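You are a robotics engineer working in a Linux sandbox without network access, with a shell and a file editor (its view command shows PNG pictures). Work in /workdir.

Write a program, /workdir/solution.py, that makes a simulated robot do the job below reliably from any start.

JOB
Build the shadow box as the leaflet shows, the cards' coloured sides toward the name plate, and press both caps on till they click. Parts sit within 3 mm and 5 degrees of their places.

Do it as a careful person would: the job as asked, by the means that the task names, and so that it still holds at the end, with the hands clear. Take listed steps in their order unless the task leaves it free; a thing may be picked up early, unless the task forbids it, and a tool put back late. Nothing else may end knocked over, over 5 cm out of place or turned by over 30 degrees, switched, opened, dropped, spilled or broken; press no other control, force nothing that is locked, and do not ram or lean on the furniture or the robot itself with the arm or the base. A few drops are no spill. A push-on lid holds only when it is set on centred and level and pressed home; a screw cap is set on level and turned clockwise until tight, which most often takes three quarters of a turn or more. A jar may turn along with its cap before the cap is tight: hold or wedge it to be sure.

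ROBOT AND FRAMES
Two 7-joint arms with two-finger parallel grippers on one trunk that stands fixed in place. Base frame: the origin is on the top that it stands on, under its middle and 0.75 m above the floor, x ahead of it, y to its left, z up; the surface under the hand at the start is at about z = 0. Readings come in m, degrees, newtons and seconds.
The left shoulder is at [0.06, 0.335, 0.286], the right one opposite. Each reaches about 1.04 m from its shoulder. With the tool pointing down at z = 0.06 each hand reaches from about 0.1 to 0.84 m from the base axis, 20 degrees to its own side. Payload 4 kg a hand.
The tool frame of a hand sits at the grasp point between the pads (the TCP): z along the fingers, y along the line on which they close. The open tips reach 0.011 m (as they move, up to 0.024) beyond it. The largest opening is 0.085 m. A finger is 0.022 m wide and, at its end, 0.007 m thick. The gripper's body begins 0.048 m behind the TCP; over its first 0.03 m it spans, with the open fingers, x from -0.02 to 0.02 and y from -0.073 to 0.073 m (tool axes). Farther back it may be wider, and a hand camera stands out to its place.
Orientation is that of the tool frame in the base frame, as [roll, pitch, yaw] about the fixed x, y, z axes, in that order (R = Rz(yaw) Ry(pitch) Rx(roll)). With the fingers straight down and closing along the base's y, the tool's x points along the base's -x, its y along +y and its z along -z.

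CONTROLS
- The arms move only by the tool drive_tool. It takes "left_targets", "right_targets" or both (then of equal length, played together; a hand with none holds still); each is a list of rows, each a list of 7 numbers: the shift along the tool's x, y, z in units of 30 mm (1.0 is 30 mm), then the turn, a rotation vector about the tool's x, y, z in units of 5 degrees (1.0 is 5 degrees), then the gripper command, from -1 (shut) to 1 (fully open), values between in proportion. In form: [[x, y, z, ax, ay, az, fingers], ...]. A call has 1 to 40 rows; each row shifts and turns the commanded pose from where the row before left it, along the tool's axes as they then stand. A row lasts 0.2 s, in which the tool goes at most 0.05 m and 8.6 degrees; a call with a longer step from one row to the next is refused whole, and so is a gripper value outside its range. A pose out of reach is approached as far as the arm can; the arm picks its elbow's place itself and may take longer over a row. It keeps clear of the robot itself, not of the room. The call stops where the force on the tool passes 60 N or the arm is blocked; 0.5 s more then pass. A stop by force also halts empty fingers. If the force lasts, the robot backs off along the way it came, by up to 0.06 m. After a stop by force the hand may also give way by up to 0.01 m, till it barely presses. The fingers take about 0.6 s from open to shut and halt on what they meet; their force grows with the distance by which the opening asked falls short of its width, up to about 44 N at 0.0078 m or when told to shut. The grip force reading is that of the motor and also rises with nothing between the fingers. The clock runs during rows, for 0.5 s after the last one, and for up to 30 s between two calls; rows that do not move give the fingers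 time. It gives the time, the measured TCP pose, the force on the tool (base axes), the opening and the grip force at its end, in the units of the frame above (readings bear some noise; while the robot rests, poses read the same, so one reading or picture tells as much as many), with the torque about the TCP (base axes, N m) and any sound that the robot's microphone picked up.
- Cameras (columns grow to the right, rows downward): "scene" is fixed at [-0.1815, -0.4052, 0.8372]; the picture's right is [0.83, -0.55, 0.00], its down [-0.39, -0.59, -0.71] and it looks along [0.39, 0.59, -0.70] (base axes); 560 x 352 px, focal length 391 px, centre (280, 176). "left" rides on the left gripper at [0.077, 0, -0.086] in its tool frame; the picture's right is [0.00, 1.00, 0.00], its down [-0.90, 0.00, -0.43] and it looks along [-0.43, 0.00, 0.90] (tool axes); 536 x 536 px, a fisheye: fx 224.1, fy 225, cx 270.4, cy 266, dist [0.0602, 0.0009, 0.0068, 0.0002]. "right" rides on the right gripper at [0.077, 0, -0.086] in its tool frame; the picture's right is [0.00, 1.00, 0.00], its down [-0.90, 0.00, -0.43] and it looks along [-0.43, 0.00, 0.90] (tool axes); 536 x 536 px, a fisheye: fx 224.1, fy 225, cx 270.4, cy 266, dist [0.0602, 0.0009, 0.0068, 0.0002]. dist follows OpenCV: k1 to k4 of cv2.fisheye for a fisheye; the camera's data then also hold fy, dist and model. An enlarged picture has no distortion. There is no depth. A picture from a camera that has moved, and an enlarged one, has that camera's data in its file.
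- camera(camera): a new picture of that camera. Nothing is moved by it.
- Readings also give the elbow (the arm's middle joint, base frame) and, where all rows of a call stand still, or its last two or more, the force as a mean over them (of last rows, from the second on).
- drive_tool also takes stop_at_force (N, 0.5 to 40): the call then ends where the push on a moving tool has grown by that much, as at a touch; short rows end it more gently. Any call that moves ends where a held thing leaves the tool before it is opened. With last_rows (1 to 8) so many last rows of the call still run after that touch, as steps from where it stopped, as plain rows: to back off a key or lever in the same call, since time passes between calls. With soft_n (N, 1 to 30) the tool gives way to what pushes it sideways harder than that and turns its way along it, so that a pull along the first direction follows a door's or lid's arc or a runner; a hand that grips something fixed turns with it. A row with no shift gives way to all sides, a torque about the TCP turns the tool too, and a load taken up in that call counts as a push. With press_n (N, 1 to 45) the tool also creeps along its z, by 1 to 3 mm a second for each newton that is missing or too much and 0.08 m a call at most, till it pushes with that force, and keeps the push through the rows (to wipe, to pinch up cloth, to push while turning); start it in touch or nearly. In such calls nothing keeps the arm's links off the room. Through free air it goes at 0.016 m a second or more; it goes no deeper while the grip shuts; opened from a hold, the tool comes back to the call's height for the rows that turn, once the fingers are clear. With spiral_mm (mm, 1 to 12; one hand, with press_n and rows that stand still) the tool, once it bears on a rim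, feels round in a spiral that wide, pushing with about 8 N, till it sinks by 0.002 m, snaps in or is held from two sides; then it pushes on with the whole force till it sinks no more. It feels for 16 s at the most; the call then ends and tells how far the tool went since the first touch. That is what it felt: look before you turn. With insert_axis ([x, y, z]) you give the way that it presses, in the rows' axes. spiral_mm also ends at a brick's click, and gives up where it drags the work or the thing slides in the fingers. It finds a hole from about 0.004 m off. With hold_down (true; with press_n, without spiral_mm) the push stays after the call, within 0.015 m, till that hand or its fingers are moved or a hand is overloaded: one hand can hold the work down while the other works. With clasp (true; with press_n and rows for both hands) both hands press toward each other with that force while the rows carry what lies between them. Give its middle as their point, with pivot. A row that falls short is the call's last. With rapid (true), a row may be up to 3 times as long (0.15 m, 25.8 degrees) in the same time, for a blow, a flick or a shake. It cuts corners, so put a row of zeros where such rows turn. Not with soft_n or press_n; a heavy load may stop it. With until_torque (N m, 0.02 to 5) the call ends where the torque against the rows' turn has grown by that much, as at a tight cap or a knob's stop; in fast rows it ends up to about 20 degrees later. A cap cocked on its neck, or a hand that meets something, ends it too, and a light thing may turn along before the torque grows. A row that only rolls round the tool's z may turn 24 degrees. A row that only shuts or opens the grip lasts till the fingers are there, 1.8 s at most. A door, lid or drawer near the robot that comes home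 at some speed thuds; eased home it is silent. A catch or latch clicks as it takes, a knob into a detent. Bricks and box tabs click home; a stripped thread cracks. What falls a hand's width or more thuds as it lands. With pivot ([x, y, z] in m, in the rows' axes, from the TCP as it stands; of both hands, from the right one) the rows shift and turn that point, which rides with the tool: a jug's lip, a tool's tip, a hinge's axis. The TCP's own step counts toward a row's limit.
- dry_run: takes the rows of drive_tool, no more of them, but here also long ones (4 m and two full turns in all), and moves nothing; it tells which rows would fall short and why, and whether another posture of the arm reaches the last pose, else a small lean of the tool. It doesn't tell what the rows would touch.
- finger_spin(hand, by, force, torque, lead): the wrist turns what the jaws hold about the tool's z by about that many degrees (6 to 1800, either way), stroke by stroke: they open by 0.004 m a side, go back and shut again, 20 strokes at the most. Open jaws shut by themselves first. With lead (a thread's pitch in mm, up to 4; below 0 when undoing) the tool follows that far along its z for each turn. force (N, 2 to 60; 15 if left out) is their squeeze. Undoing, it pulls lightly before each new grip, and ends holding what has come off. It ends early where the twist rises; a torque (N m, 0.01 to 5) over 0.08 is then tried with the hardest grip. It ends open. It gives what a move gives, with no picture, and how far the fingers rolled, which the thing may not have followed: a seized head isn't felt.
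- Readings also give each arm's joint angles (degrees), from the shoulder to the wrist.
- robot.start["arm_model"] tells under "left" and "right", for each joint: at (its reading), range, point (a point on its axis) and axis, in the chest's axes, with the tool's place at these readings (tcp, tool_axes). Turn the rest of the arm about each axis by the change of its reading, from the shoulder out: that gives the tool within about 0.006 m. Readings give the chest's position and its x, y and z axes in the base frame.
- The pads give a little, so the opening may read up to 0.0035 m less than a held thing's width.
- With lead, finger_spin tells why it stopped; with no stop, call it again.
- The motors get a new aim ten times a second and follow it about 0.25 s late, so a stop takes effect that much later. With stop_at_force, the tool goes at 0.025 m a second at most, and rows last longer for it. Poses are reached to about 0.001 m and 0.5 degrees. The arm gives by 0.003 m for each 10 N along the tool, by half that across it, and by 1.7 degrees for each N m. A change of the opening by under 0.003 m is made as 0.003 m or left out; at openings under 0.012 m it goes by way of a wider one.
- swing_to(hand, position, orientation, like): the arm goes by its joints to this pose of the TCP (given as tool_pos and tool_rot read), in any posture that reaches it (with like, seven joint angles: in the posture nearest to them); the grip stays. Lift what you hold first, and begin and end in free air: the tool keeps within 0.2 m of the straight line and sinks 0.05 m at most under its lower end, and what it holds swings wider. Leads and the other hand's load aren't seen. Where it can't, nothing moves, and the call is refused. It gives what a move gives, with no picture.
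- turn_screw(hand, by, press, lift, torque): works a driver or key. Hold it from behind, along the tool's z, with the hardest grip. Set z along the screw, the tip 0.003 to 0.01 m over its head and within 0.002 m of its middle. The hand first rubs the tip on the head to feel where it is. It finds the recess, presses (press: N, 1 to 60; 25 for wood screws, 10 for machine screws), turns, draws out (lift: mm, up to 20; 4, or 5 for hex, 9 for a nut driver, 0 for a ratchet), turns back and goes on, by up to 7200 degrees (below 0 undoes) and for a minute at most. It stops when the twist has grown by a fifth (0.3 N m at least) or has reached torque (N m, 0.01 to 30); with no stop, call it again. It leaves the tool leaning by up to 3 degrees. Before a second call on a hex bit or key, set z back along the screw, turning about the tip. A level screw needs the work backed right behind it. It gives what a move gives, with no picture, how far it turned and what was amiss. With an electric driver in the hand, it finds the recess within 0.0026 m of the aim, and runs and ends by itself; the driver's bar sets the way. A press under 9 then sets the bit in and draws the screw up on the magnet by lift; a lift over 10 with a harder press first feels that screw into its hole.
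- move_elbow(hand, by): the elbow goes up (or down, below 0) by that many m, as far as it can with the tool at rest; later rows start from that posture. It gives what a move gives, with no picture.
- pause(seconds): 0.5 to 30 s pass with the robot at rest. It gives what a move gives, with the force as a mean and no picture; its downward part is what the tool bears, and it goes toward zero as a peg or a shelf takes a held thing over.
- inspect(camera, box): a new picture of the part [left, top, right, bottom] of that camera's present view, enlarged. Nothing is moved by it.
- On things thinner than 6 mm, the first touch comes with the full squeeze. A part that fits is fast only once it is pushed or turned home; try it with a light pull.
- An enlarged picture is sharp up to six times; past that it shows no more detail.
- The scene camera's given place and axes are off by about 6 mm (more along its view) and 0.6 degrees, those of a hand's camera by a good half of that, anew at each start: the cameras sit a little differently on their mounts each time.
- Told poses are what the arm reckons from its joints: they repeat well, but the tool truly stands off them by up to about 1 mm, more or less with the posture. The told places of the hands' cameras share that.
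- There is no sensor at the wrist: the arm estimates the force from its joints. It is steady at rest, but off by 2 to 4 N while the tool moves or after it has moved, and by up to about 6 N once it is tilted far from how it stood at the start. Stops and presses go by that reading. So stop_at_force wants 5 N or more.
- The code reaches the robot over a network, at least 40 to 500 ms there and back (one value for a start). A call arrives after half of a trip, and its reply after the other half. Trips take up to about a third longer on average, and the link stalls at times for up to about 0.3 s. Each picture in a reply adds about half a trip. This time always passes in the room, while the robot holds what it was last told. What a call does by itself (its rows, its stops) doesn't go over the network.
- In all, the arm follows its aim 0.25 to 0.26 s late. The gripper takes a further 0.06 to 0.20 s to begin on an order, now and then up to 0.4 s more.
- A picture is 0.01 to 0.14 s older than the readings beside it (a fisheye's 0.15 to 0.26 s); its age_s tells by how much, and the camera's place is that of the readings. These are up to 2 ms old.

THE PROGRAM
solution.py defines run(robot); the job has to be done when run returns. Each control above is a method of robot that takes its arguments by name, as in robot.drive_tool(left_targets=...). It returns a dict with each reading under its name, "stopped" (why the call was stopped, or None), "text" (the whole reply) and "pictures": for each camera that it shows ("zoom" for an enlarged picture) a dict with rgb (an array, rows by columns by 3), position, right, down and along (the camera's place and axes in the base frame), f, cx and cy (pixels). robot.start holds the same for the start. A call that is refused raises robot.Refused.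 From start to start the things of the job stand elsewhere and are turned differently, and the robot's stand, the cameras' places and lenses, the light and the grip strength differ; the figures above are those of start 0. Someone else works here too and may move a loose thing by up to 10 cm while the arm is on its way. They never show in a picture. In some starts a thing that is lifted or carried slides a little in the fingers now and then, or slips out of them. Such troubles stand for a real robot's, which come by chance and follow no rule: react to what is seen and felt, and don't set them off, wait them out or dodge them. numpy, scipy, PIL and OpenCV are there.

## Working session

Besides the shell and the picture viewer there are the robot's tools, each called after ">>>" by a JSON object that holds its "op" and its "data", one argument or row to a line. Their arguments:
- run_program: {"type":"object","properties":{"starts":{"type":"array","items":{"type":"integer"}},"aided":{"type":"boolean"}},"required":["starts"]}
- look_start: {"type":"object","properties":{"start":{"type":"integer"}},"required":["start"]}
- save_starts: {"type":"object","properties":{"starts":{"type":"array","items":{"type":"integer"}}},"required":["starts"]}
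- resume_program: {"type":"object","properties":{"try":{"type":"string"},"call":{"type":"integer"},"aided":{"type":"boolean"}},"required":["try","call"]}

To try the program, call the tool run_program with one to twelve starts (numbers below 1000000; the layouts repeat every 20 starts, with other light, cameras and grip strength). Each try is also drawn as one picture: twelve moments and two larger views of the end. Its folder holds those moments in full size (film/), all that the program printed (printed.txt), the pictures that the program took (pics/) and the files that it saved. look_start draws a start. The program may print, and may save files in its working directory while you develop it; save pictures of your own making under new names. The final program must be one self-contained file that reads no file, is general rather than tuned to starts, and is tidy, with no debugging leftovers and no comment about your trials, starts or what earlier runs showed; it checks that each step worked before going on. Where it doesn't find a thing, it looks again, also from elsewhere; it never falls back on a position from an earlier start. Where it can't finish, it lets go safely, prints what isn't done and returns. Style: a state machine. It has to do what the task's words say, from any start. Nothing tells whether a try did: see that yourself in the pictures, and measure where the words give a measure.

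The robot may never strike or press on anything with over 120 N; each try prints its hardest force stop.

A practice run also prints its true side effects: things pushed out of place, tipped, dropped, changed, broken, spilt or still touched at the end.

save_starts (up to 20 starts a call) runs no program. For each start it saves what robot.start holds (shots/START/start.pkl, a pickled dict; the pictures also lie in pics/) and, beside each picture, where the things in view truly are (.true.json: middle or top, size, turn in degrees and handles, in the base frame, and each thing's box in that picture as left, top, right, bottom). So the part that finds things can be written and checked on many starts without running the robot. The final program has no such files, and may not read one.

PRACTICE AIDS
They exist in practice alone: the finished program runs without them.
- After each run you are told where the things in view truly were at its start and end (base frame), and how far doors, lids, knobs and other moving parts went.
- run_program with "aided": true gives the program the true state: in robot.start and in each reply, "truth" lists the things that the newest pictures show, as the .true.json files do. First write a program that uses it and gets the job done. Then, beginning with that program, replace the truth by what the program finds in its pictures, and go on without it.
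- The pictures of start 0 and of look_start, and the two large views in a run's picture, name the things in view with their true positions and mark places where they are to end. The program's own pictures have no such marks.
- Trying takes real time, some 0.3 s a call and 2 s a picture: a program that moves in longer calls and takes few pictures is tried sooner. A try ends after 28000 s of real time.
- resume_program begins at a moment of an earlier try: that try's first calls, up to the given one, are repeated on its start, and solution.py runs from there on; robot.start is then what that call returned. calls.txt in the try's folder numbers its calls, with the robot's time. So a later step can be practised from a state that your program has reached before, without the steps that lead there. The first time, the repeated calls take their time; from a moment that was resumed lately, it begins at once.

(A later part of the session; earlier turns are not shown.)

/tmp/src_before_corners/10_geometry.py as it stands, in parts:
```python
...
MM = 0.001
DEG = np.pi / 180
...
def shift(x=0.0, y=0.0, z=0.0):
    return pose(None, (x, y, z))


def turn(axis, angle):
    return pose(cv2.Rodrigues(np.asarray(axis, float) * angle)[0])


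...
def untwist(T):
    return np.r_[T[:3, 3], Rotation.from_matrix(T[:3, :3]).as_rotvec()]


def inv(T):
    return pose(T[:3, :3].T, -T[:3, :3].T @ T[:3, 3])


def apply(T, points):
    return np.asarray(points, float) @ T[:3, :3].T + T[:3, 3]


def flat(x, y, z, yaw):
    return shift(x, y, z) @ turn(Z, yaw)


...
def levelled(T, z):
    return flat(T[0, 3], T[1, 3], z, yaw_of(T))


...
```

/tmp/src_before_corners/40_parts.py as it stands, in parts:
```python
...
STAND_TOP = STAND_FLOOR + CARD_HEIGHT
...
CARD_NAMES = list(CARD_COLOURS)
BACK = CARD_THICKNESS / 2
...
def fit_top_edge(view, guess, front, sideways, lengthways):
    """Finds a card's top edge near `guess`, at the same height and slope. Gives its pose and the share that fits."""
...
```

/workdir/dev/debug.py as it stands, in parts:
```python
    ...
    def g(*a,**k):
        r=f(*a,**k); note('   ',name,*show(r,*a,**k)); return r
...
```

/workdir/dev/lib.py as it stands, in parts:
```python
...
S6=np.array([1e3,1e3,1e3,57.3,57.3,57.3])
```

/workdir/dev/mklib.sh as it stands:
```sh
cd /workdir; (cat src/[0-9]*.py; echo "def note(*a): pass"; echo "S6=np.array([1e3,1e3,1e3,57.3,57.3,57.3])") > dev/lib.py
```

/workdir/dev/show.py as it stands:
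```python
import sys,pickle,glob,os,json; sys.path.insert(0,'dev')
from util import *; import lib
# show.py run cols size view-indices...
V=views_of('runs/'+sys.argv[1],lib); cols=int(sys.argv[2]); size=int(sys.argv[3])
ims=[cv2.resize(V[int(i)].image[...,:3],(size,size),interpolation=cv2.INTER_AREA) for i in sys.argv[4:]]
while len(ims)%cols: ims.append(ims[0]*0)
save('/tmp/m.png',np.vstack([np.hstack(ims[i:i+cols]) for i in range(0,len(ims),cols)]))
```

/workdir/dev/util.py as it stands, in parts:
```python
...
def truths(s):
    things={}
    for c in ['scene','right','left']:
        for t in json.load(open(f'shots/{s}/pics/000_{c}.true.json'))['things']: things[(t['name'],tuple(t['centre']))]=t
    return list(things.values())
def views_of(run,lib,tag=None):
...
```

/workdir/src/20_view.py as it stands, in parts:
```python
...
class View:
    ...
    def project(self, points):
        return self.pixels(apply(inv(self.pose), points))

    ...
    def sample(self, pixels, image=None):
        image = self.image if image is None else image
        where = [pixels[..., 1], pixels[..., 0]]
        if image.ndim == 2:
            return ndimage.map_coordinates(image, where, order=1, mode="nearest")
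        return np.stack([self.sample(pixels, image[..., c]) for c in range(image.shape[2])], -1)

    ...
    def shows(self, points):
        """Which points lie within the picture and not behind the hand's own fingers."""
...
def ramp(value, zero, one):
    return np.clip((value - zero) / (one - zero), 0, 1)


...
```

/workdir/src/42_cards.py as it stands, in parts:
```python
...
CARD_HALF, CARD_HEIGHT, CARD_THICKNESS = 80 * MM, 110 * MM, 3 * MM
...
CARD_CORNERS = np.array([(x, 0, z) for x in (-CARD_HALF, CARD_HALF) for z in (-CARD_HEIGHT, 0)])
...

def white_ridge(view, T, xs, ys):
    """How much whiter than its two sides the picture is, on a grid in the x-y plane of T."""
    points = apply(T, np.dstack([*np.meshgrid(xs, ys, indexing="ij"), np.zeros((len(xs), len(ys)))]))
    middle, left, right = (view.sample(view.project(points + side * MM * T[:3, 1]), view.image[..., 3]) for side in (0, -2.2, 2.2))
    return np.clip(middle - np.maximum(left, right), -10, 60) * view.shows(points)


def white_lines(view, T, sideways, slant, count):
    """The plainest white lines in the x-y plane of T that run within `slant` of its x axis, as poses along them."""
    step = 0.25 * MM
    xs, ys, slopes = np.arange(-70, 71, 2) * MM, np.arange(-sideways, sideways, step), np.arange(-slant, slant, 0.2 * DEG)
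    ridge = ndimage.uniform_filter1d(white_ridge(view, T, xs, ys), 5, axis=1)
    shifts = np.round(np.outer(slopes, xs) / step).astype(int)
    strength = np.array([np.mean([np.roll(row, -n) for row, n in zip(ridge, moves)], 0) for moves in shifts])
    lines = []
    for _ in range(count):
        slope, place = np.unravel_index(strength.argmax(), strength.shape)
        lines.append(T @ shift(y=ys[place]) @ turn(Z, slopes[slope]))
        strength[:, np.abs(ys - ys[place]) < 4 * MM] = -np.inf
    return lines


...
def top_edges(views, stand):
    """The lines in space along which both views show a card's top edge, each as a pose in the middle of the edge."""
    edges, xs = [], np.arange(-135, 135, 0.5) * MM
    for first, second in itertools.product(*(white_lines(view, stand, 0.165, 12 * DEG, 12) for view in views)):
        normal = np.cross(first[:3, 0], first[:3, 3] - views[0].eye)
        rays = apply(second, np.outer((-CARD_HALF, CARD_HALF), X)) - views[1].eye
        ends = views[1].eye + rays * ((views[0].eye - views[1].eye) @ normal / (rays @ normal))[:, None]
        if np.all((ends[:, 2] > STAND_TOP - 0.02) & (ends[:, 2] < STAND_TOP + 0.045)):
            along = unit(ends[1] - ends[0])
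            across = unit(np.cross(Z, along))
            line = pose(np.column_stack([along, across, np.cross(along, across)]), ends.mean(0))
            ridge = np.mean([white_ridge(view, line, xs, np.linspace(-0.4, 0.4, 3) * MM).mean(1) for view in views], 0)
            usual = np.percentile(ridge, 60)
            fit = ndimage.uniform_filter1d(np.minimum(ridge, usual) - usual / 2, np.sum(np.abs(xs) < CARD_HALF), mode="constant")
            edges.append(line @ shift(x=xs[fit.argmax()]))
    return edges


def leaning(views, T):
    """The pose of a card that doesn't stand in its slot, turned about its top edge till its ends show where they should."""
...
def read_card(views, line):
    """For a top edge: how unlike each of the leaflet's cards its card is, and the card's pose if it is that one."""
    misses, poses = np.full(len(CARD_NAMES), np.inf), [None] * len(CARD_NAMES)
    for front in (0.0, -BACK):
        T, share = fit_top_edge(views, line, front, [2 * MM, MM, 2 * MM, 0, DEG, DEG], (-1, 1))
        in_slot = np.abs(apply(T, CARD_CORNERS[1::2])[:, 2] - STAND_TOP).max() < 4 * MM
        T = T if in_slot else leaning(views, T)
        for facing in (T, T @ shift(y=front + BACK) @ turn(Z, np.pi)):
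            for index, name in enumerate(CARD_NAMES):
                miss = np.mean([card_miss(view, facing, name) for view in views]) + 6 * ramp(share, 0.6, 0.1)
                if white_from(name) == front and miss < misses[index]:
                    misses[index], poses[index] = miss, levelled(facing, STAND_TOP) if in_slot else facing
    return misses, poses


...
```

```bash
cd /workdir && dev/mklib.sh && cat > dev/t_survey.py <<'EOF'
import sys,pickle,time,os; sys.path.insert(0,'dev')
from util import *; import lib; from lib import *
np.set_printoptions(suppress=True,linewidth=200,precision=1)
for run in sys.argv[1:]:
    s=int(run.split('start')[1])%20; TR=truths(s); g=lambda n:[t for t in TR if n in t['name']]
    st=g('card stand')[0]; stand=flat(*st['centre'][:2],STAND_TOP,st['yaw']*DEG+0.02)@shift(0.004,0.007)
    true={n:(lambda t:flat(*t['centre'][:2],STAND_TOP,t['yaw']*DEG))([t for t in g(n+' ') if 'card' in t['name']][0]) for n in CARD_NAMES}
    V=views_of(run,lib); idx=[i for i,v in enumerate(V) if v.tag in('find_cards','survey') and v.dist is None]
    for a,b in zip(idx[::2],idx[1::2]):
        views=[V[a],V[b]]; t0=time.time(); E=top_edges(views,stand); t1=time.time(); R=[read_card(views,e) for e in E]
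        misses=np.array([m for m,_ in R]); out=[]
        for r,c in zip(*linear_sum_assignment(np.minimum(misses,3.5))):
            if misses[r,c]<3:
                d=untwist(inv(true[CARD_NAMES[c]])@R[r][1][c])*S6
                out.append(f"{CARD_NAMES[c][:3]} {misses[r,c]:.1f}"+(f" {d}" if np.abs(d).max()>2.5 else f" [{d[0]:.1f}]"))
        print(run[5:],a,len(E),' | '.join(out),f'{t1-t0:.1f}+{time.time()-t1:.1f}s')
EOF
python dev/t_survey.py runs/015_* runs/011_start[2-4]
```

```text
015_start0 11 16 red 0.6 [-1.3] | tea 1.1 [-0.8] | pur 0.6 [-0.7] | pin 1.0 [-0.6] | gol 0.6 [-0.8] | blu 0.2 [-0.7] | ora 0.1 [-0.7] 0.2+2.0s
015_start1 11 16 red 0.6 [-1.1] | tea 0.4 [-0.4] | pin 0.6 [-0.5] | gol 0.8 [0.2] | blu 0.3 [0.6] | ora 0.1 [-0.1] | pur 0.3 [-3.1 -7.5 16.1 25.  -0.4 -0.4] 0.2+2.1s
015_start1 28 17 tea 0.3 [0.7] | red 0.4 [0.1] | pin 2.7 [ -4.4 -59.7  22.  -29.    1.1  -0.7] | pur 0.5 [1.5] | gol 0.6 [0.8] | ora 0.3 [23.5 -3.9 12.  -3.9 10.  -0.3] 0.2+2.7s
015_start1 32 16 red 0.3 [-0.0] | pin 2.7 [ -3.5 -59.4  23.  -30.    1.2  -0.8] | pur 0.5 [1.7] | tea 0.2 [0.6] | gol 0.7 [1.0] | ora 0.2 [23.6 -3.9 12.8 -1.9 10.3 -0.4] 0.2+2.4s
015_start12 11 16 pur 0.2 [0.3] | red 0.3 [0.3] | tea 0.2 [0.3] | gol 1.1 [0.2] | pin 0.5 [0.2] | blu 0.2 [0.2] | ora 0.3 [0.2] 0.2+1.9s
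015_start19 11 13 red 0.2 [-0.4] | pin 0.1 [0.1] | pur 0.7 [0.4] | tea 0.8 [0.6] | gol 0.8 [-0.2] | blu 0.1 [-0.0] | ora 0.1 [0.4] 0.2+1.4s
015_start5 11 16 pur 1.0 [0.1] | red 0.4 [0.4] | gol 1.0 [   3.9  -92.9   22.     0.7  -46.6 -173.8] | tea 0.3 [-0.2] | pin 0.3 [0.3] | blu 0.3 [0.6] | ora 0.2 [0.4] 0.2+2.0s
015_start5 23 17 red 0.3 [0.5] | tea 0.9 [-0.4] | pin 0.6 [-1.0] | gol 1.7 [ -0.2  73.4   0.    0.    0.  180. ] | ora 0.1 [0.4] | pur 1.0 [-2.3 -5.2 12.6 26.   0.  -0.1] 0.2+2.3s
015_start8 11 14 tea 1.2 [-0.1] | ora 1.1 [0.2] | pin 1.7 [-0.1] | gol 1.4 [-0.0] | blu 0.2 [-0.7] | red 1.9 [-0.2] | pur 0.1 [-3.9 -8.1 16.3 24.   0.1  0.5] 0.2+1.7s
015_start8 25 23 blu 1.7 [   1.7 -179.4    0.     0.     0.     0.8] | tea 0.4 [ 0.2  3.4  8.6 -3.   0.4  0.7] | red 0.3 [0.8] | pin 1.1 [  5.7 -64.6  13.2   0.8  12.6  -6.9] | ora 1.5 [-9.8 -0.9  0.   0.   0.   1. ] | gol 1.7 [0.3] | pur 1.5 [-0.8] 0.2+3.6s
015_start8 33 16 red 0.2 [0.6] | pin 1.7 [  5.2 -64.2  13.7   0.9  13.5  -7.3] | blu 1.9 [   1.6 -179.4    0.     0.     0.     0.9] | tea 0.4 [-2.3  3.9  9.5 -9.   0.2  0.8] | gol 1.3 [0.5] | pur 1.0 [-0.6] 0.2+2.4s
015_start8 36 15 blu 1.4 [   1.5 -179.1    0.     0.     0.     0.8] | tea 0.8 [ -2.7   3.9  10.6 -26.   -0.1   0.8] | red 0.2 [0.7] | pin 0.9 [  5.8 -64.2  14.8   0.8  13.1  -7.2] | pur 1.2 [-0.9] | gol 1.5 [0.4] 0.2+2.2s
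015_start8 39 16 red 0.3 [0.3] | pin 1.1 [  5.4 -64.9  12.8  15.7  11.6  -8.4] | tea 0.1 [0.1] | gol 1.5 [  -1.3  -67.4    7.9    0.   -12.5 -178.8] | blu 2.7 [   0.1 -108.6    0.    -0.    -0.  -179.2] | pur 1.4 [-0.9] 0.2+2.3s
015_start8 42 17 red 0.1 [0.3] | pin 1.3 [  5.5 -64.6  13.    0.8  12.6  -6.9] | tea 0.1 [0.2] | gol 1.4 [   1.9  -66.9    8.6   -0.2   -4.7 -179.2] | pur 1.1 [-0.8] | blu 2.7 [   0.2 -108.4    0.    -0.    -0.  -179.2] 0.2+2.4s
015_start8 45 17 red 0.3 [0.7] | pin 1.0 [  5.3 -64.3  14.4   0.8  13.   -7. ] | blu 1.6 [   1.4 -179.4    0.     0.     0.     0.8] | tea 1.1 [ -2.7   3.6   9.8 -26.   -0.2   0.8] | gol 1.1 [0.3] | pur 1.1 [ -14.1   -2.9  -11.9    0.     0.  -179.2] 0.2+2.6s
015_start8 48 16 red 0.3 [0.7] | pin 0.7 [  5.  -64.2  14.1   0.8  12.8  -6.9] | blu 1.5 [   1.4 -179.3    0.     0.     0.     0.8] | tea 0.8 [-2.8  3.7  9.3 -8.  -0.2  0.9] | gol 1.3 [0.1] | pur 1.1 [ -14.2   -2.6  -12.5    0.     0.  -179.2] 0.2+2.5s
```

```bash
cd /workdir && cat > /tmp/t5.py <<'EOF'
import sys,pickle,time,os; sys.path.insert(0,'dev')
from util import *; import lib; from lib import *
np.set_printoptions(suppress=True,linewidth=200,precision=2)
TT=[];FF=[]
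for run in sys.argv[1:]:
    s=int(run.split('start')[1])%20; TR=truths(s); g=lambda n:[t for t in TR if n in t['name']]
    st=g('card stand')[0]; S0=flat(*st['centre'][:2],STAND_TOP,st['yaw']*DEG); stand=S0@turn(Z,0.02)@shift(0.004,0.007)
    V=views_of(run,lib); idx=[i for i,v in enumerate(V) if v.tag in('find_cards','survey') and v.dist is None]
    for a,b in list(zip(idx[::2],idx[1::2]))[:2]:
        views=[V[a],V[b]]
        for e in top_edges(views,stand):
            d=untwist(inv(S0)@e)*S6; true=abs(d[2])<3 and abs(d[4])<2 and abs((d[1]+18)%36-18)<3
            xs=np.arange(-90,90.1,0.5)*MM; q=[];us=[]
            for v in views:
                r=white_ridge(v,e,xs,np.linspace(-0.4,0.4,3)*MM).mean(1); u=max(np.median(r[np.abs(xs)<.08]),1); r=np.clip(r/u,0,1); us.append(u)
                q+=[r[(k*xs>.074)&(k*xs<.079)].mean()-r[(k*xs>.081)&(k*xs<.086)].mean() for k in(-1,1)]
            sh=max(fit_top_edge(views,e,f,[2 * MM, MM, 2 * MM, 0, DEG, DEG],(-1,1))[1] for f in (0,-BACK))
            (TT if true else FF).append(np.r_[np.mean(q),min(q),min(us),sh,s,d[[0,1,2,4,5]]])
TT=np.array(TT);FF=np.array(FF); print(len(TT),len(FF)); print(TT[np.argsort(TT[:,0])[:12]]); print(np.percentile(TT[:,:4],[0,5,50],axis=0)); print(FF[np.argsort(-FF[:,0])[:16]])
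EOF
python /tmp/t5.py runs/015_* runs/012_* runs/014_start{2,14}; python dev/show.py 015_start1 2 700 28 29
```

```text
Traceback (most recent call last):
  File "/tmp/t5.py", line 8, in <module>
    V=views_of(run,lib); idx=[i for i,v in enumerate(V) if v.tag in('find_cards','survey') and v.dist is None]
  File "/workdir/dev/util.py", line 36, in views_of
    meta=pickle.load(open(run+'/views.pkl','rb'))
                     ~~~~^^^^^^^^^^^^^^^^^^^^^^^
FileNotFoundError: [Errno 2] No such file or directory: 'runs/014_start2/views.pkl'
```

View /tmp/m.png

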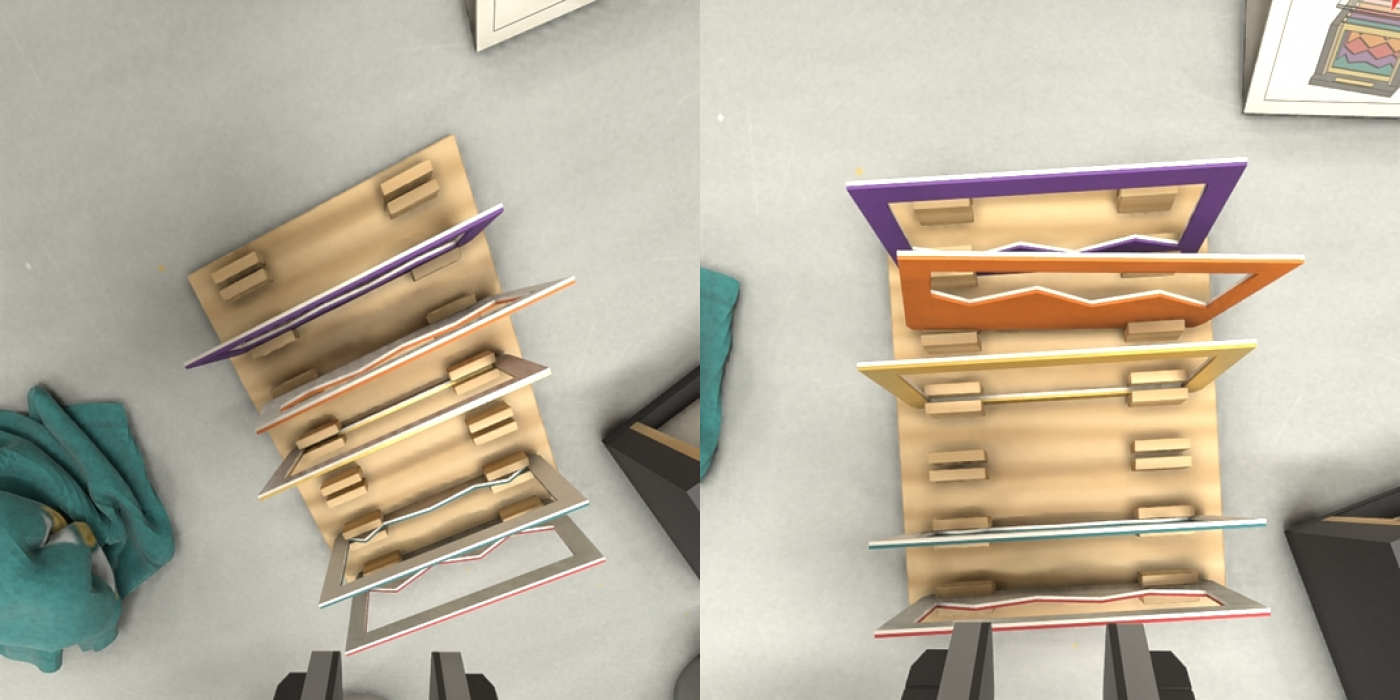

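```bash
cd /workdir && python /tmp/t5.py runs/015_* runs/012_* runs/011_start[2-5]
```

```text
56 92
[[   0.49    0.     60.      1.      5.      0.17   72.68    1.93    0.     -0.05]
 [   0.6     0.     50.03    0.7     8.      0.05   72.27    0.      0.      0.95]
 [   0.69    0.26    1.      0.97    1.      0.64 -107.75    0.6     0.     -0.45]
 [   0.7     0.43   56.37    0.97    8.     -0.7   107.95   -0.7     0.      0.55]
 [   0.72    0.     60.      0.98    5.      0.13 -106.64    0.     -0.     -0.05]
 [   0.72    0.54   59.74    0.87    1.      0.4    -0.27    0.51   -1.45   -0.57]
 [   0.75    0.5    60.      0.98   12.     -0.34  -35.66    1.35   -0.56   -0.47]
 [   0.76    0.4    49.57    0.98    1.      1.56   71.82    0.     -0.     -0.45]
 [   0.76    0.58   60.      0.77    8.    -10.05   35.77   -0.49    0.48    1.11]
 [   0.77    0.31   60.      0.83    1.     -0.11   -0.43    2.62   -0.53   -0.56]
 [   0.77    0.65   60.      1.      8.      0.45  -36.15   -0.74   -0.56    0.51]
 [   0.78    0.64   60.      1.     12.      1.25  107.79    1.4     0.56   -0.34]]
[[ 0.49  0.    1.    0.63]
 [ 0.7   0.19 49.37  0.77]
 [ 0.88  0.72 60.    0.97]]
[[   0.86    0.75   60.      0.73    5.     -0.32    0.71    3.2     0.     -0.05]
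 [   0.75    0.02    1.      0.61    5.      2.73  -98.68   13.54   11.47   -6.9 ]
 [   0.66   -0.02    5.27    0.68   19.      2.64  -36.37   11.29   10.65    0.38]
 [   0.62   -0.04    1.      0.68    0.      3.83  -36.45   12.84   13.41    1.17]
 [   0.6     0.44    1.84    0.46    5.      3.45  -35.92   12.36   10.09    0.57]
 [   0.58   -0.      1.      0.59    1.     -2.8   -72.      7.77  -10.11   -0.01]
 [   0.55   -0.01    1.      0.6    12.      2.2   -69.69   11.82    9.95   -1.65]
 [   0.55    0.2    60.      0.9     1.     24.06   32.96   12.1    10.36   -0.83]
 [   0.5    -0.56    1.      0.65    0.      3.16  -70.57    8.8    10.23   -0.36]
 [   0.49   -0.26    1.      0.56    1.      8.33   63.2    17.74   17.69    8.36]
 [   0.47   -0.08    1.26    0.58    8.      5.9   -99.85   13.32   13.08   -7.1 ]
 [   0.45   -0.09    1.      0.56    8.     -1.67 -106.47    8.13   -9.34    2.52]
 [   0.39    0.11    1.      0.59    5.      4.96  -70.46    8.83    8.81   -0.5 ]
 [   0.38   -0.19    1.      0.58   19.    -10.62   37.31   16.1   -17.44    1.29]
 [   0.37    0.01   29.54    0.73    8.      0.93  -67.59    8.77    0.47    0.73]
 [   0.37   -0.01    1.      0.59    5.     -8.57   37.17    9.99  -15.6     1.15]]
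```

```bash
cd /workdir && python - <<'EOF'
p='src/42_cards.py'; s=open(p).read()
old=s[s.index("def white_ridge"):s.index("def white_lines")]
new='''def white_ridge(view, T, xs, ys):
    """How much whiter than its two sides the picture is, on a grid in the x-y plane of T; masked where it is hidden."""
    points = apply(T, np.dstack([*np.meshgrid(xs, ys, indexing="ij"), np.zeros((len(xs), len(ys)))]))
    middle, left, right = (view.sample(view.project(points + side * MM * T[:3, 1]), view.image[..., 3]) for side in (0, -2.2, 2.2))
    return np.ma.array(np.clip(middle - np.maximum(left, right), -10, 60), mask=~view.shows(points))


'''
s=s.replace(old,new).replace("white_ridge(view, T, xs, ys), 5","white_ridge(view, T, xs, ys).filled(0), 5")
old=s[s.index("            ridge = np.mean([white_ridge(view, line"):s.index("    return edges\n")]
new='''            white = np.ma.array([white_ridge(view, line, xs, np.array([-0.4, 0, 0.4]) * MM).max(1) > 20 for view in views])
            fit = ndimage.uniform_filter1d((white - 0.5).filled(0).sum(0), np.sum(np.abs(xs) < CARD_HALF), mode="constant")
            middle = xs[fit.argmax()]
            if white[:, np.abs(xs - middle) < CARD_HALF].mean(1).filled(0).min() > 0.65:
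                edges.append(line @ shift(x=middle))
'''
s=s.replace(old,new)
old=s[s.index("    for front in (0.0, -BACK):\n        T, share = fit_top_edge(views, line"):s.index("        for facing in")]
new='''    in_slot = np.abs(apply(line, CARD_CORNERS[1::2])[:, 2] - STAND_TOP).max() < 10 * MM
    line = levelled(line, STAND_TOP) if in_slot else line
    for front in (0.0, -BACK):
        T, share = fit_top_edge(views, line, front, [2 * MM, MM, 2 * MM, 0, DEG, DEG], (-1, 1))
        T = T if in_slot else leaning(views, T)
'''
s=s.replace(old,new).replace("+ 6 * ramp(share, 0.6, 0.1)","+ 4 * ramp(share, 0.65, 0.25) + 0.5 * (not in_slot)")
open(p,'w').write(s)
EOF
dev/mklib.sh; sed -i 's/for a,b in zip(idx\[::2\],idx\[1::2\]):/for a,b in list(zip(idx[::2],idx[1::2]))[:3]:/' dev/t_survey.py; python dev/t_survey.py runs/015_* runs/012_* runs/011_start[2-5]; ls runs/011_start2 runs/012_start0
```

```text
015_start0 11 7 red 0.6 [-1.3] | tea 1.1 [-0.9] | pur 0.6 [-0.9] | pin 2.4 [-1.0] | gol 0.6 [-0.8] | blu 0.1 [-0.8] | ora 0.1 [-1.4] 0.2+0.3s
015_start1 11 7 pur 0.5 [0.9] | red 0.6 [-1.0] | tea 0.5 [-0.3] | pin 0.8 [-0.5] | gol 0.9 [0.2] | blu 0.2 [0.5] | ora 0.1 [0.0] 0.2+0.3s
015_start1 28 7 tea 0.4 [0.6] | red 0.4 [0.1] | pur 0.5 [1.5] | gol 0.6 [1.0] | ora 0.8 [23.5 -3.9 12.  -3.9 10.  -0.3] 0.2+0.8s
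015_start1 32 7 red 0.4 [0.0] | pur 0.5 [1.7] | tea 0.2 [0.6] | gol 0.8 [1.1] | ora 0.7 [23.5 -3.9 12.8 -1.9 10.3 -0.4] 0.2+0.8s
015_start12 11 7 pur 0.2 [0.2] | red 0.3 [0.2] | tea 0.2 [0.2] | gol 1.1 [0.3] | pin 1.1 [0.2] | blu 0.2 [0.1] | ora 0.3 [0.1] 0.2+0.4s
015_start19 11 8 red 0.3 [-0.5] | pin 0.1 [0.1] | pur 0.7 [0.4] | tea 0.9 [0.5] | gol 0.8 [-0.2] | blu 0.1 [-0.0] | ora 0.1 [0.4] 0.2+0.6s
015_start5 11 8 pur 1.0 [0.1] | red 0.4 [0.4] | tea 0.3 [-0.2] | pin 0.3 [0.3] | gol 1.1 [-0.1] | blu 0.3 [0.6] | ora 0.2 [0.4] 0.2+0.6s
015_start5 23 7 red 0.3 [0.0] | tea 0.9 [-0.4] | gol 1.9 [-0.3] | pin 0.9 [-1.0] | pur 0.9 [-0.1] | ora 0.2 [0.4] 0.2+0.5s
015_start8 11 7 pur 0.7 [-0.7] | tea 1.3 [-0.1] | ora 1.6 [0.2] | gol 1.9 [-0.0] | blu 0.2 [-0.7] | pin 0.6 [  0.6 -72.3   0.    0.    0.    0.5] 0.2+0.3s
015_start8 25 6 tea 0.2 [0.4] | red 0.3 [0.7] | ora 1.5 [-9.9 -0.9  0.   0.   0.   0.9] | gol 2.1 [0.3] | pur 1.5 [-0.8] 0.2+0.4s
015_start8 33 5 red 0.2 [0.8] | tea 0.1 [0.6] | gol 1.9 [0.5] | pur 1.0 [-0.6] 0.2+0.2s
runs/011_start2:
calls.txt
film
film.png
log.txt
pics
printed.txt
solution.py
views.pkl

runs/012_start0:
calls.txt
film
film.png
log.txt
pics
printed.txt
solution.py
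views.pkl
```

```bash
cd /workdir; wc -l src/*.py dev/*.py; ls runs | tail -20
```

```text
   100 src/10_geometry.py
   137 src/20_view.py
   109 src/30_edges.py
    78 src/40_parts.py
   193 src/42_cards.py
   105 src/45_parts.py
    81 src/50_arm.py
   250 src/55_hand.py
    73 src/58_plan.py
   144 src/59_kinds.py
   332 src/60_job.py
    65 dev/base.py
    34 dev/debug.py
    27 dev/exp1.py
    19 dev/exp2.py
     8 dev/exp3.py
     7 dev/exp4.py
    34 dev/exp5.py
    15 dev/geo1.py
    39 dev/geo2.py
    12 dev/geo3.py
    17 dev/geo4.py
    47 dev/geo5.py
    15 dev/lg.py
  1604 dev/lib.py
     9 dev/mosaic.py
     7 dev/show.py
    64 dev/smoke.py
    21 dev/t_cap.py
    28 dev/t_cardplan.py
    15 dev/t_col.py
     9 dev/t_entry.py
    16 dev/t_gold.py
    16 dev/t_held.py
    25 dev/t_plan.py
    24 dev/t_roof.py
    16 dev/t_search.py
    10 dev/t_stand.py
    16 dev/t_survey.py
    49 dev/util.py
  3870 total
012_start0
012_start1
012_start12
012_start8
013_start8
014_start0
014_start1
014_start12
014_start14
014_start19
014_start2
014_start5
014_start8
015_start0
015_start1
015_start12
015_start19
015_start5
015_start8
016_start18
```

```bash
cd /workdir; cat src/10_geometry.py src/20_view.py src/30_edges.py
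```

```text
import contextlib
import itertools

import cv2
import numpy as np
from scipy import ndimage
from scipy.optimize import least_squares, linear_sum_assignment
from scipy.spatial.transform import Rotation

MM = 0.001
DEG = np.pi / 180
X, Y, Z = np.eye(3)


# ------------------------------------------------------------------ geometry

def pose(rotation=None, position=(0, 0, 0)):
    T = np.eye(4)
    if rotation is not None:
        T[:3, :3] = rotation
    T[:3, 3] = position
    return T


def shift(x=0.0, y=0.0, z=0.0):
    return pose(None, (x, y, z))


def turn(axis, angle):
    return pose(cv2.Rodrigues(np.asarray(axis, float) * angle)[0])


def twist(v):
    """The pose made of a shift v[:3] and a rotation vector v[3:]."""
    return pose(cv2.Rodrigues(np.asarray(v[3:], float))[0], v[:3])


def untwist(T):
    return np.r_[T[:3, 3], Rotation.from_matrix(T[:3, :3]).as_rotvec()]


def inv(T):
    return pose(T[:3, :3].T, -T[:3, :3].T @ T[:3, 3])


def apply(T, points):
    return np.asarray(points, float) @ T[:3, :3].T + T[:3, 3]


def flat(x, y, z, yaw):
    return shift(x, y, z) @ turn(Z, yaw)


def yaw_of(T):
    return np.arctan2(T[1, 0], T[0, 0])


def tilt_of(T):
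    return np.arccos(np.clip(T[2, 2], -1, 1))


def levelled(T, z):
    return flat(T[0, 3], T[1, 3], z, yaw_of(T))


def raised(T, height):
    return shift(z=height) @ T


def at_height(T, z):
    return raised(T, z - T[2, 3])


def apart(A, B):
    """Distance and angle between two poses."""
    v = untwist(inv(A) @ B)
    return np.linalg.norm(v[:3]), np.linalg.norm(v[3:])


def between(start, goal, step, turn_step):
    """Evenly spaced poses on the straight way from start to goal, goal included."""
    distance, angle = apart(start, goal)
    count = int(max(1, np.ceil(distance / step), np.ceil(angle / turn_step)))
    v = untwist(inv(start) @ goal)
    return [start @ twist(v * (i + 1) / count) for i in range(count)]


def wrap(angle):
    return (angle + np.pi) % (2 * np.pi) - np.pi


def unit(v):
    return v / (np.linalg.norm(v, axis=-1, keepdims=True) + 1e-12)


def box_corners(low, high):
    return np.array([[x, y, z] for x in (low[0], high[0]) for y in (low[1], high[1]) for z in (low[2], high[2])])


FINGERS_DOWN = turn(X, np.pi)


# ------------------------------------------------------------------ pictures

class View:
    """A picture and the camera that took it. For a hand's camera, `tool` and `gap` tell where the fingers are."""

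    def __init__(self, picture, camera=None, tool=None, gap=0.0):
        rgb = np.asarray(picture["rgb"], np.float32)
        self.image = np.dstack([rgb, rgb.min(2)])
        axes = np.column_stack([picture["right"], picture["down"], picture["along"]])
        self.pose = pose(Rotation.from_matrix(axes).as_matrix(), picture["position"]) if camera is None else camera
        self.tool, self.gap = tool, gap
        self.focal = np.array([picture["f"], picture.get("fy", picture["f"])])
        self.centre = np.array([picture["cx"], picture["cy"]]) - 0.5
        self.dist = picture.get("dist")
        self.size = np.array(rgb.shape[1::-1])

    @property
    def eye(self):
        return self.pose[:3, 3]

    def pixels(self, local):
        """Pixels of points given in the camera's axes."""
        if self.dist is None:
            return self.centre + self.focal * local[..., :2] / np.maximum(local[..., 2:], 1e-4)
        radius = np.linalg.norm(local[..., :2], axis=-1, keepdims=True) + 1e-12
        angle = np.arctan2(radius, local[..., 2:])
        bent = angle * (1 + sum(k * angle ** (2 * i + 2) for i, k in enumerate(self.dist)))
        return self.centre + self.focal * local[..., :2] * bent / radius

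    def directions(self, pixels):
        """Rays through pixels, in the camera's axes."""
        plane = (np.asarray(pixels, float) - self.centre) / self.focal
        if self.dist is None:
            return unit(np.concatenate([plane, np.ones_like(plane[..., :1])], -1))
        bent = np.linalg.norm(plane, axis=-1, keepdims=True) + 1e-12
        angle = bent
        for _ in range(12):
            angle = (angle + bent / (1 + sum(k * angle ** (2 * i + 2) for i, k in enumerate(self.dist)))) / 2
        return np.concatenate([plane / bent * np.sin(angle), np.cos(angle)], -1)

    def project(self, points):
        return self.pixels(apply(inv(self.pose), points))

    def on_level(self, pixels, z):
        """Where the rays through pixels meet the height z."""
        rays = self.directions(pixels) @ self.pose[:3, :3].T
        return self.eye + rays * (z - self.eye[2]) / np.minimum(rays[..., 2:], -1e-3)

    def inside(self, pixels, margin=1):
        return np.all((pixels >= margin) & (pixels <= self.size - 1 - margin), axis=-1)

    def sample(self, pixels, image=None):
        image = self.image if image is None else image
        where = [pixels[..., 1], pixels[..., 0]]
        if image.ndim == 2:
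            return ndimage.map_coordinates(image, where, order=1, mode="nearest")
        return np.stack([self.sample(pixels, image[..., c]) for c in range(image.shape[2])], -1)

    def colours(self, points):
        return self.sample(self.project(points))[..., :3]

    def shows(self, points):
        """Which points lie within the picture and not behind the hand's own fingers."""
        local = apply(inv(self.pose), points)
        seen = self.inside(self.pixels(local), 3) & (unit(local)[..., 2] > (0.1 if self.dist is None else 0.45))
        if self.tool is not None:
            eye, points = apply(inv(self.tool), self.eye), apply(inv(self.tool), points)
            share = (eye[0] - 13 * MM) / np.maximum(eye[0] - points[..., 0], 1e-6)
            crossing = eye + (points - eye) * np.minimum(share, 10)[..., None]
            behind_tips = finger_reach(self.gap) + 3 * MM - crossing[..., 2]
            sideways = np.abs(crossing[..., 1])
            beside = sideways > self.gap / 2 + 10 * MM + 0.8 * behind_tips
            through = 1.3 * sideways < self.gap / 2 + 0.15 * np.maximum(behind_tips - 40 * MM, 0)
            seen &= (share > 1) | (behind_tips < 0) | beside | (through & (behind_tips < 74 * MM))
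        return seen

    def tones(self):
        """Maps of what the picture's pixels look like, measured against the table's grey."""
        rgb = cv2.GaussianBlur(self.image[..., :3], (0, 0), 0.7)
        brightness = rgb.mean(2)
        plain = (np.ptp(rgb, axis=2) < 0.3 * brightness) & (brightness > 70) & (rgb.max(2) < 250)
        grey = np.median(rgb[plain], 0) if plain.mean() > 0.02 else np.full(3, 170.0)
        red, green, blue = np.moveaxis(rgb / grey, 2, 0) + 0.02
        level = (red + green + blue) / 3
        yellowish = ramp(green / red, 0.62, 0.70) * ramp(green / red, 1.08, 1.0) * ramp(level, 0.2, 0.35)
        vivid = ramp(1 - np.minimum(np.minimum(red, green), blue) / np.maximum(np.maximum(red, green), blue), 0.14, 0.28)
        white = self.image[..., 3] / grey.mean()
        return {"dark": ramp(level, 0.75, 0.6) * (1 - vivid),
                "pale": ramp(level, 0.6, 0.75) * (1 - vivid),
                "vivid": vivid * ramp(level, 0.1, 0.25),
                "wood": yellowish * ramp(blue / red, 0.86, 0.74),
                "gold": ramp(green / red, 0.62, 0.70) * ramp(green / red, 1.2, 1.1) * ramp(blue / green, 0.72, 0.54),
                "line": ramp(cv2.morphologyEx(white, cv2.MORPH_TOPHAT, np.ones((5, 5))), 0.05, 0.35)}


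def ramp(value, zero, one):
    return np.clip((value - zero) / (one - zero), 0, 1)


def finger_reach(gap):
    """How far the fingertips stand beyond the TCP at an opening."""
    return 24 * MM - 13 * MM * (gap / 0.085) ** 2


def search(view, layers, yaws, area, count=1, cell=2.5 * MM):
    """The best places for a thing that stands level, as (score, pose) pairs.

    Each layer is (height, tone, weight, rectangles); a rectangle is (x0, x1, y0, y1) in the thing's axes. The score is
    the weighted mean of the tones over the rectangles.
    """
    tones = view.tones()
    xs, ys = np.arange(area[0], area[1], cell), np.arange(area[2], area[3], cell)
    grid = np.stack(np.meshgrid(xs, ys), -1)
    half = int(max(np.hypot(max(map(abs, r[:2])), max(map(abs, r[2:]))) for layer in layers for r in layer[3]) / cell) + 2
    fine = (np.arange(3 * (2 * half + 1)) - 3 * half - 1) * cell / 3
    plans = []
    for z, tone, weight, rectangles in layers:
        points = np.dstack([grid, np.full(grid.shape[:2], z)])
        plan = np.where(view.shows(points), view.sample(view.project(points), tones[tone]), 0.25)
        stencil = sum(np.outer((fine >= y0) & (fine <= y1), (fine >= x0) & (fine <= x1)) for x0, x1, y0, y1 in rectangles)
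        stencil = cv2.resize((stencil > 0).astype(np.float32), (2 * half + 1,) * 2, interpolation=cv2.INTER_AREA)
        plans.append((plan.astype(np.float32), stencil * weight / stencil.sum()))
    best, best_yaw = np.full(grid.shape[:2], -np.inf), np.zeros(grid.shape[:2])
    for yaw in yaws:
        spin = cv2.getRotationMatrix2D((half, half), -np.degrees(yaw), 1)
        score = sum(cv2.filter2D(plan, -1, cv2.warpAffine(stencil, spin, stencil.shape), borderType=cv2.BORDER_CONSTANT)
                    for plan, stencil in plans)
        best_yaw[score > best] = yaw
        best = np.maximum(best, score)
    found = []
    for _ in range(count):
        row, column = np.unravel_index(best.argmax(), best.shape)
        found.append((best[row, column], flat(xs[column], ys[row], 0, best_yaw[row, column])))
        best[np.linalg.norm(grid - grid[row, column], axis=-1) < 14 * MM] = -np.inf
    return found


# ------------------------------------------------------------------ fitting outlines to pictures

# Colour steps across an edge, as weights on red, green, blue and the least of the three.
DARKER = np.array([-1.0, -1.0, -1.0, 0.0]) / 3
BLUER = np.array([0.0, 0.0, 1.0, 0.0])
LESS_WARM = np.array([-0.7, -0.3, 1.0, 0.0])
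LESS_WHITE = np.array([0.0, 0.0, 0.0, -1.0])
ANY_STEP = np.zeros(4)


def edge(start, end, outward, step, spacing=3 * MM, trim=1 * MM):
    """Points on a straight edge, as rows of place, tangent, outward direction and the colour step outward."""
    start, end = np.array(start, float), np.array(end, float)
    length = np.linalg.norm(end - start)
    count = max(2, int((length - 2 * trim) / spacing) + 1)
    places = start + np.outer(np.linspace(trim, length - trim, count), unit(end - start))
    return np.hstack([places, np.tile(np.r_[unit(end - start), outward, step], (count, 1))])


def ring(centre, radius, step, count=20):
    """Points on a level circle, in the form that `edge` gives."""
    angle = np.arange(count) * 2 * np.pi / count
    outward = np.column_stack([np.cos(angle), np.sin(angle), 0 * angle])
    return np.hstack([centre + radius * outward, np.cross(Z, outward), outward, np.tile(step, (count, 1))])


def box_outline(low, high, eye, step, spacing, trim=1 * MM):
    """The silhouette of a box, in the form that `edge` gives."""
    bounds, axes, edges = np.array([low, high], float), np.eye(3), []
    for along, (i, j) in itertools.product(range(3), itertools.product((0, 1), repeat=2)):
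        a, b = (along + 1) % 3, (along + 2) % 3
        normals = (2 * i - 1) * axes[a], (2 * j - 1) * axes[b]
        start = bounds[0, along] * axes[along] + bounds[i, a] * axes[a] + bounds[j, b] * axes[b]
        facing = [normal @ (eye - start) > 0 for normal in normals]
        length = bounds[1, along] - bounds[0, along]
        if facing[0] != facing[1]:
            edges.append(edge(start, start + length * axes[along], normals[facing.index(False)], step,
                              min(spacing, length / 40), min(trim, length / 4)))
    return np.vstack(edges)


def find_edges(view, T, edges, reach, least=2.5):
    """Searches across each edge point, up to `reach` metres. Gives the pixels found, the normals and a mask."""
    places = apply(T, edges[:, :3])
    pixels = view.project(places)
    tangent = unit(view.project(places + 0.2 * MM * edges[:, 3:6] @ T[:3, :3].T) - pixels)
    normal = tangent[:, ::-1] * [1, -1]
    outward = view.project(places + 0.2 * MM * edges[:, 6:9] @ T[:3, :3].T) - pixels
    normal *= np.where(np.sum(normal * outward, -1) < 0, -1, 1)[:, None]
    span = np.clip(reach * view.focal[0] / np.linalg.norm(places - view.eye, axis=1), 1.5, 40)
    steps = np.arange(-np.ceil(span.max()) - 4, np.ceil(span.max()) + 4.1, 0.5)
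    line = pixels[:, None] + steps[:, None] * normal[:, None]
    profile = np.mean([view.sample(line + side * tangent[:, None]) for side in (-1.5, 0, 1.5)], 0)
    slope = 2 * ndimage.gaussian_filter1d(profile, 1.8, axis=1, order=1)
    signed = np.any(edges[:, 9:] != 0, axis=1)[:, None]
    strength = np.where(signed, np.einsum("nsc,nc->ns", slope, edges[:, 9:]), np.sqrt(np.mean(slope ** 2, -1)))
    left, middle, right = strength[:, :-2], strength[:, 1:-1], strength[:, 2:]
    offset = steps[1:-1] / span[:, None]
    merit = np.where((middle >= left) & (middle > right) & (np.abs(offset) <= 1), middle * (1 - 0.5 * offset ** 2), 0)
    rows, best = np.arange(len(edges)), merit.argmax(1)
    a, b, c = left[rows, best], middle[rows, best], right[rows, best]
    across = steps[best + 1] + 0.25 * np.clip((a - c) / np.minimum(a - 2 * b + c, -1e-6), -1, 1)
    found = pixels + across[:, None] * normal
    return found, normal, (merit[rows, best] > least) & view.inside(found, 3)


def fit_outline(views, outline, start, slack, reaches, hidden=None, least=2.5):
    """Moves a thing from `start` till its outline lies on the pictures' edges.

    outline(eye) gives the edges seen from a place in the thing's axes. slack is the expected error of start along
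    and about its own axes, 0 where it is known. hidden(view, points) marks points that can't be seen.
    Gives the pose and the share of its visible outline that was found where it belongs.
    """
    slack = np.array(slack, float)
    free = np.flatnonzero(slack)
    change, share = np.zeros(6), 0.0
    for reach in reaches:
        T, matches, expected = start @ twist(change), [], 0
        for view in views:
            edges = outline(apply(inv(T), view.eye))
            places = apply(T, edges[:, :3])
            seen = view.shows(places)
            if hidden is not None:
                seen &= ~hidden(view, places)
            if seen.any():
                found, normal, good = find_edges(view, T, edges[seen], reach, least)
                scale = np.linalg.norm(places[seen] - view.eye, axis=1) / view.focal[0]
                matches.append((view, edges[seen][good, :3], found[good], normal[good], scale[good]))
                expected += seen.sum()
        if sum(len(match[1]) for match in matches) < 8:
            return T, 0.0

        def misses(v):
            moved = start @ twist(v)
            return np.concatenate([np.sum((view.project(apply(moved, places)) - found) * normal, -1) * scale
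                                   for view, places, found, normal, scale in matches])

        pixel = np.concatenate([match[4] for match in matches])
        tolerance = np.maximum(reach / 4, 0.4 * pixel)
        for _ in range(5):
            miss = misses(change)
            jacobian = np.column_stack([(misses(change + 1e-5 * np.eye(6)[i]) - miss) / 1e-5 for i in free])
            weight = 1 / (1 + (miss / tolerance) ** 2) / (3 * tolerance) ** 2
            normal_matrix = jacobian.T @ (jacobian * weight[:, None]) + np.diag(slack[free] ** -2)
            change[free] -= np.linalg.solve(normal_matrix, jacobian.T @ (weight * miss) + change[free] / slack[free] ** 2)
        share = np.sum(np.abs(misses(change)) < 2 * tolerance) / expected
    return start @ twist(change), share
```

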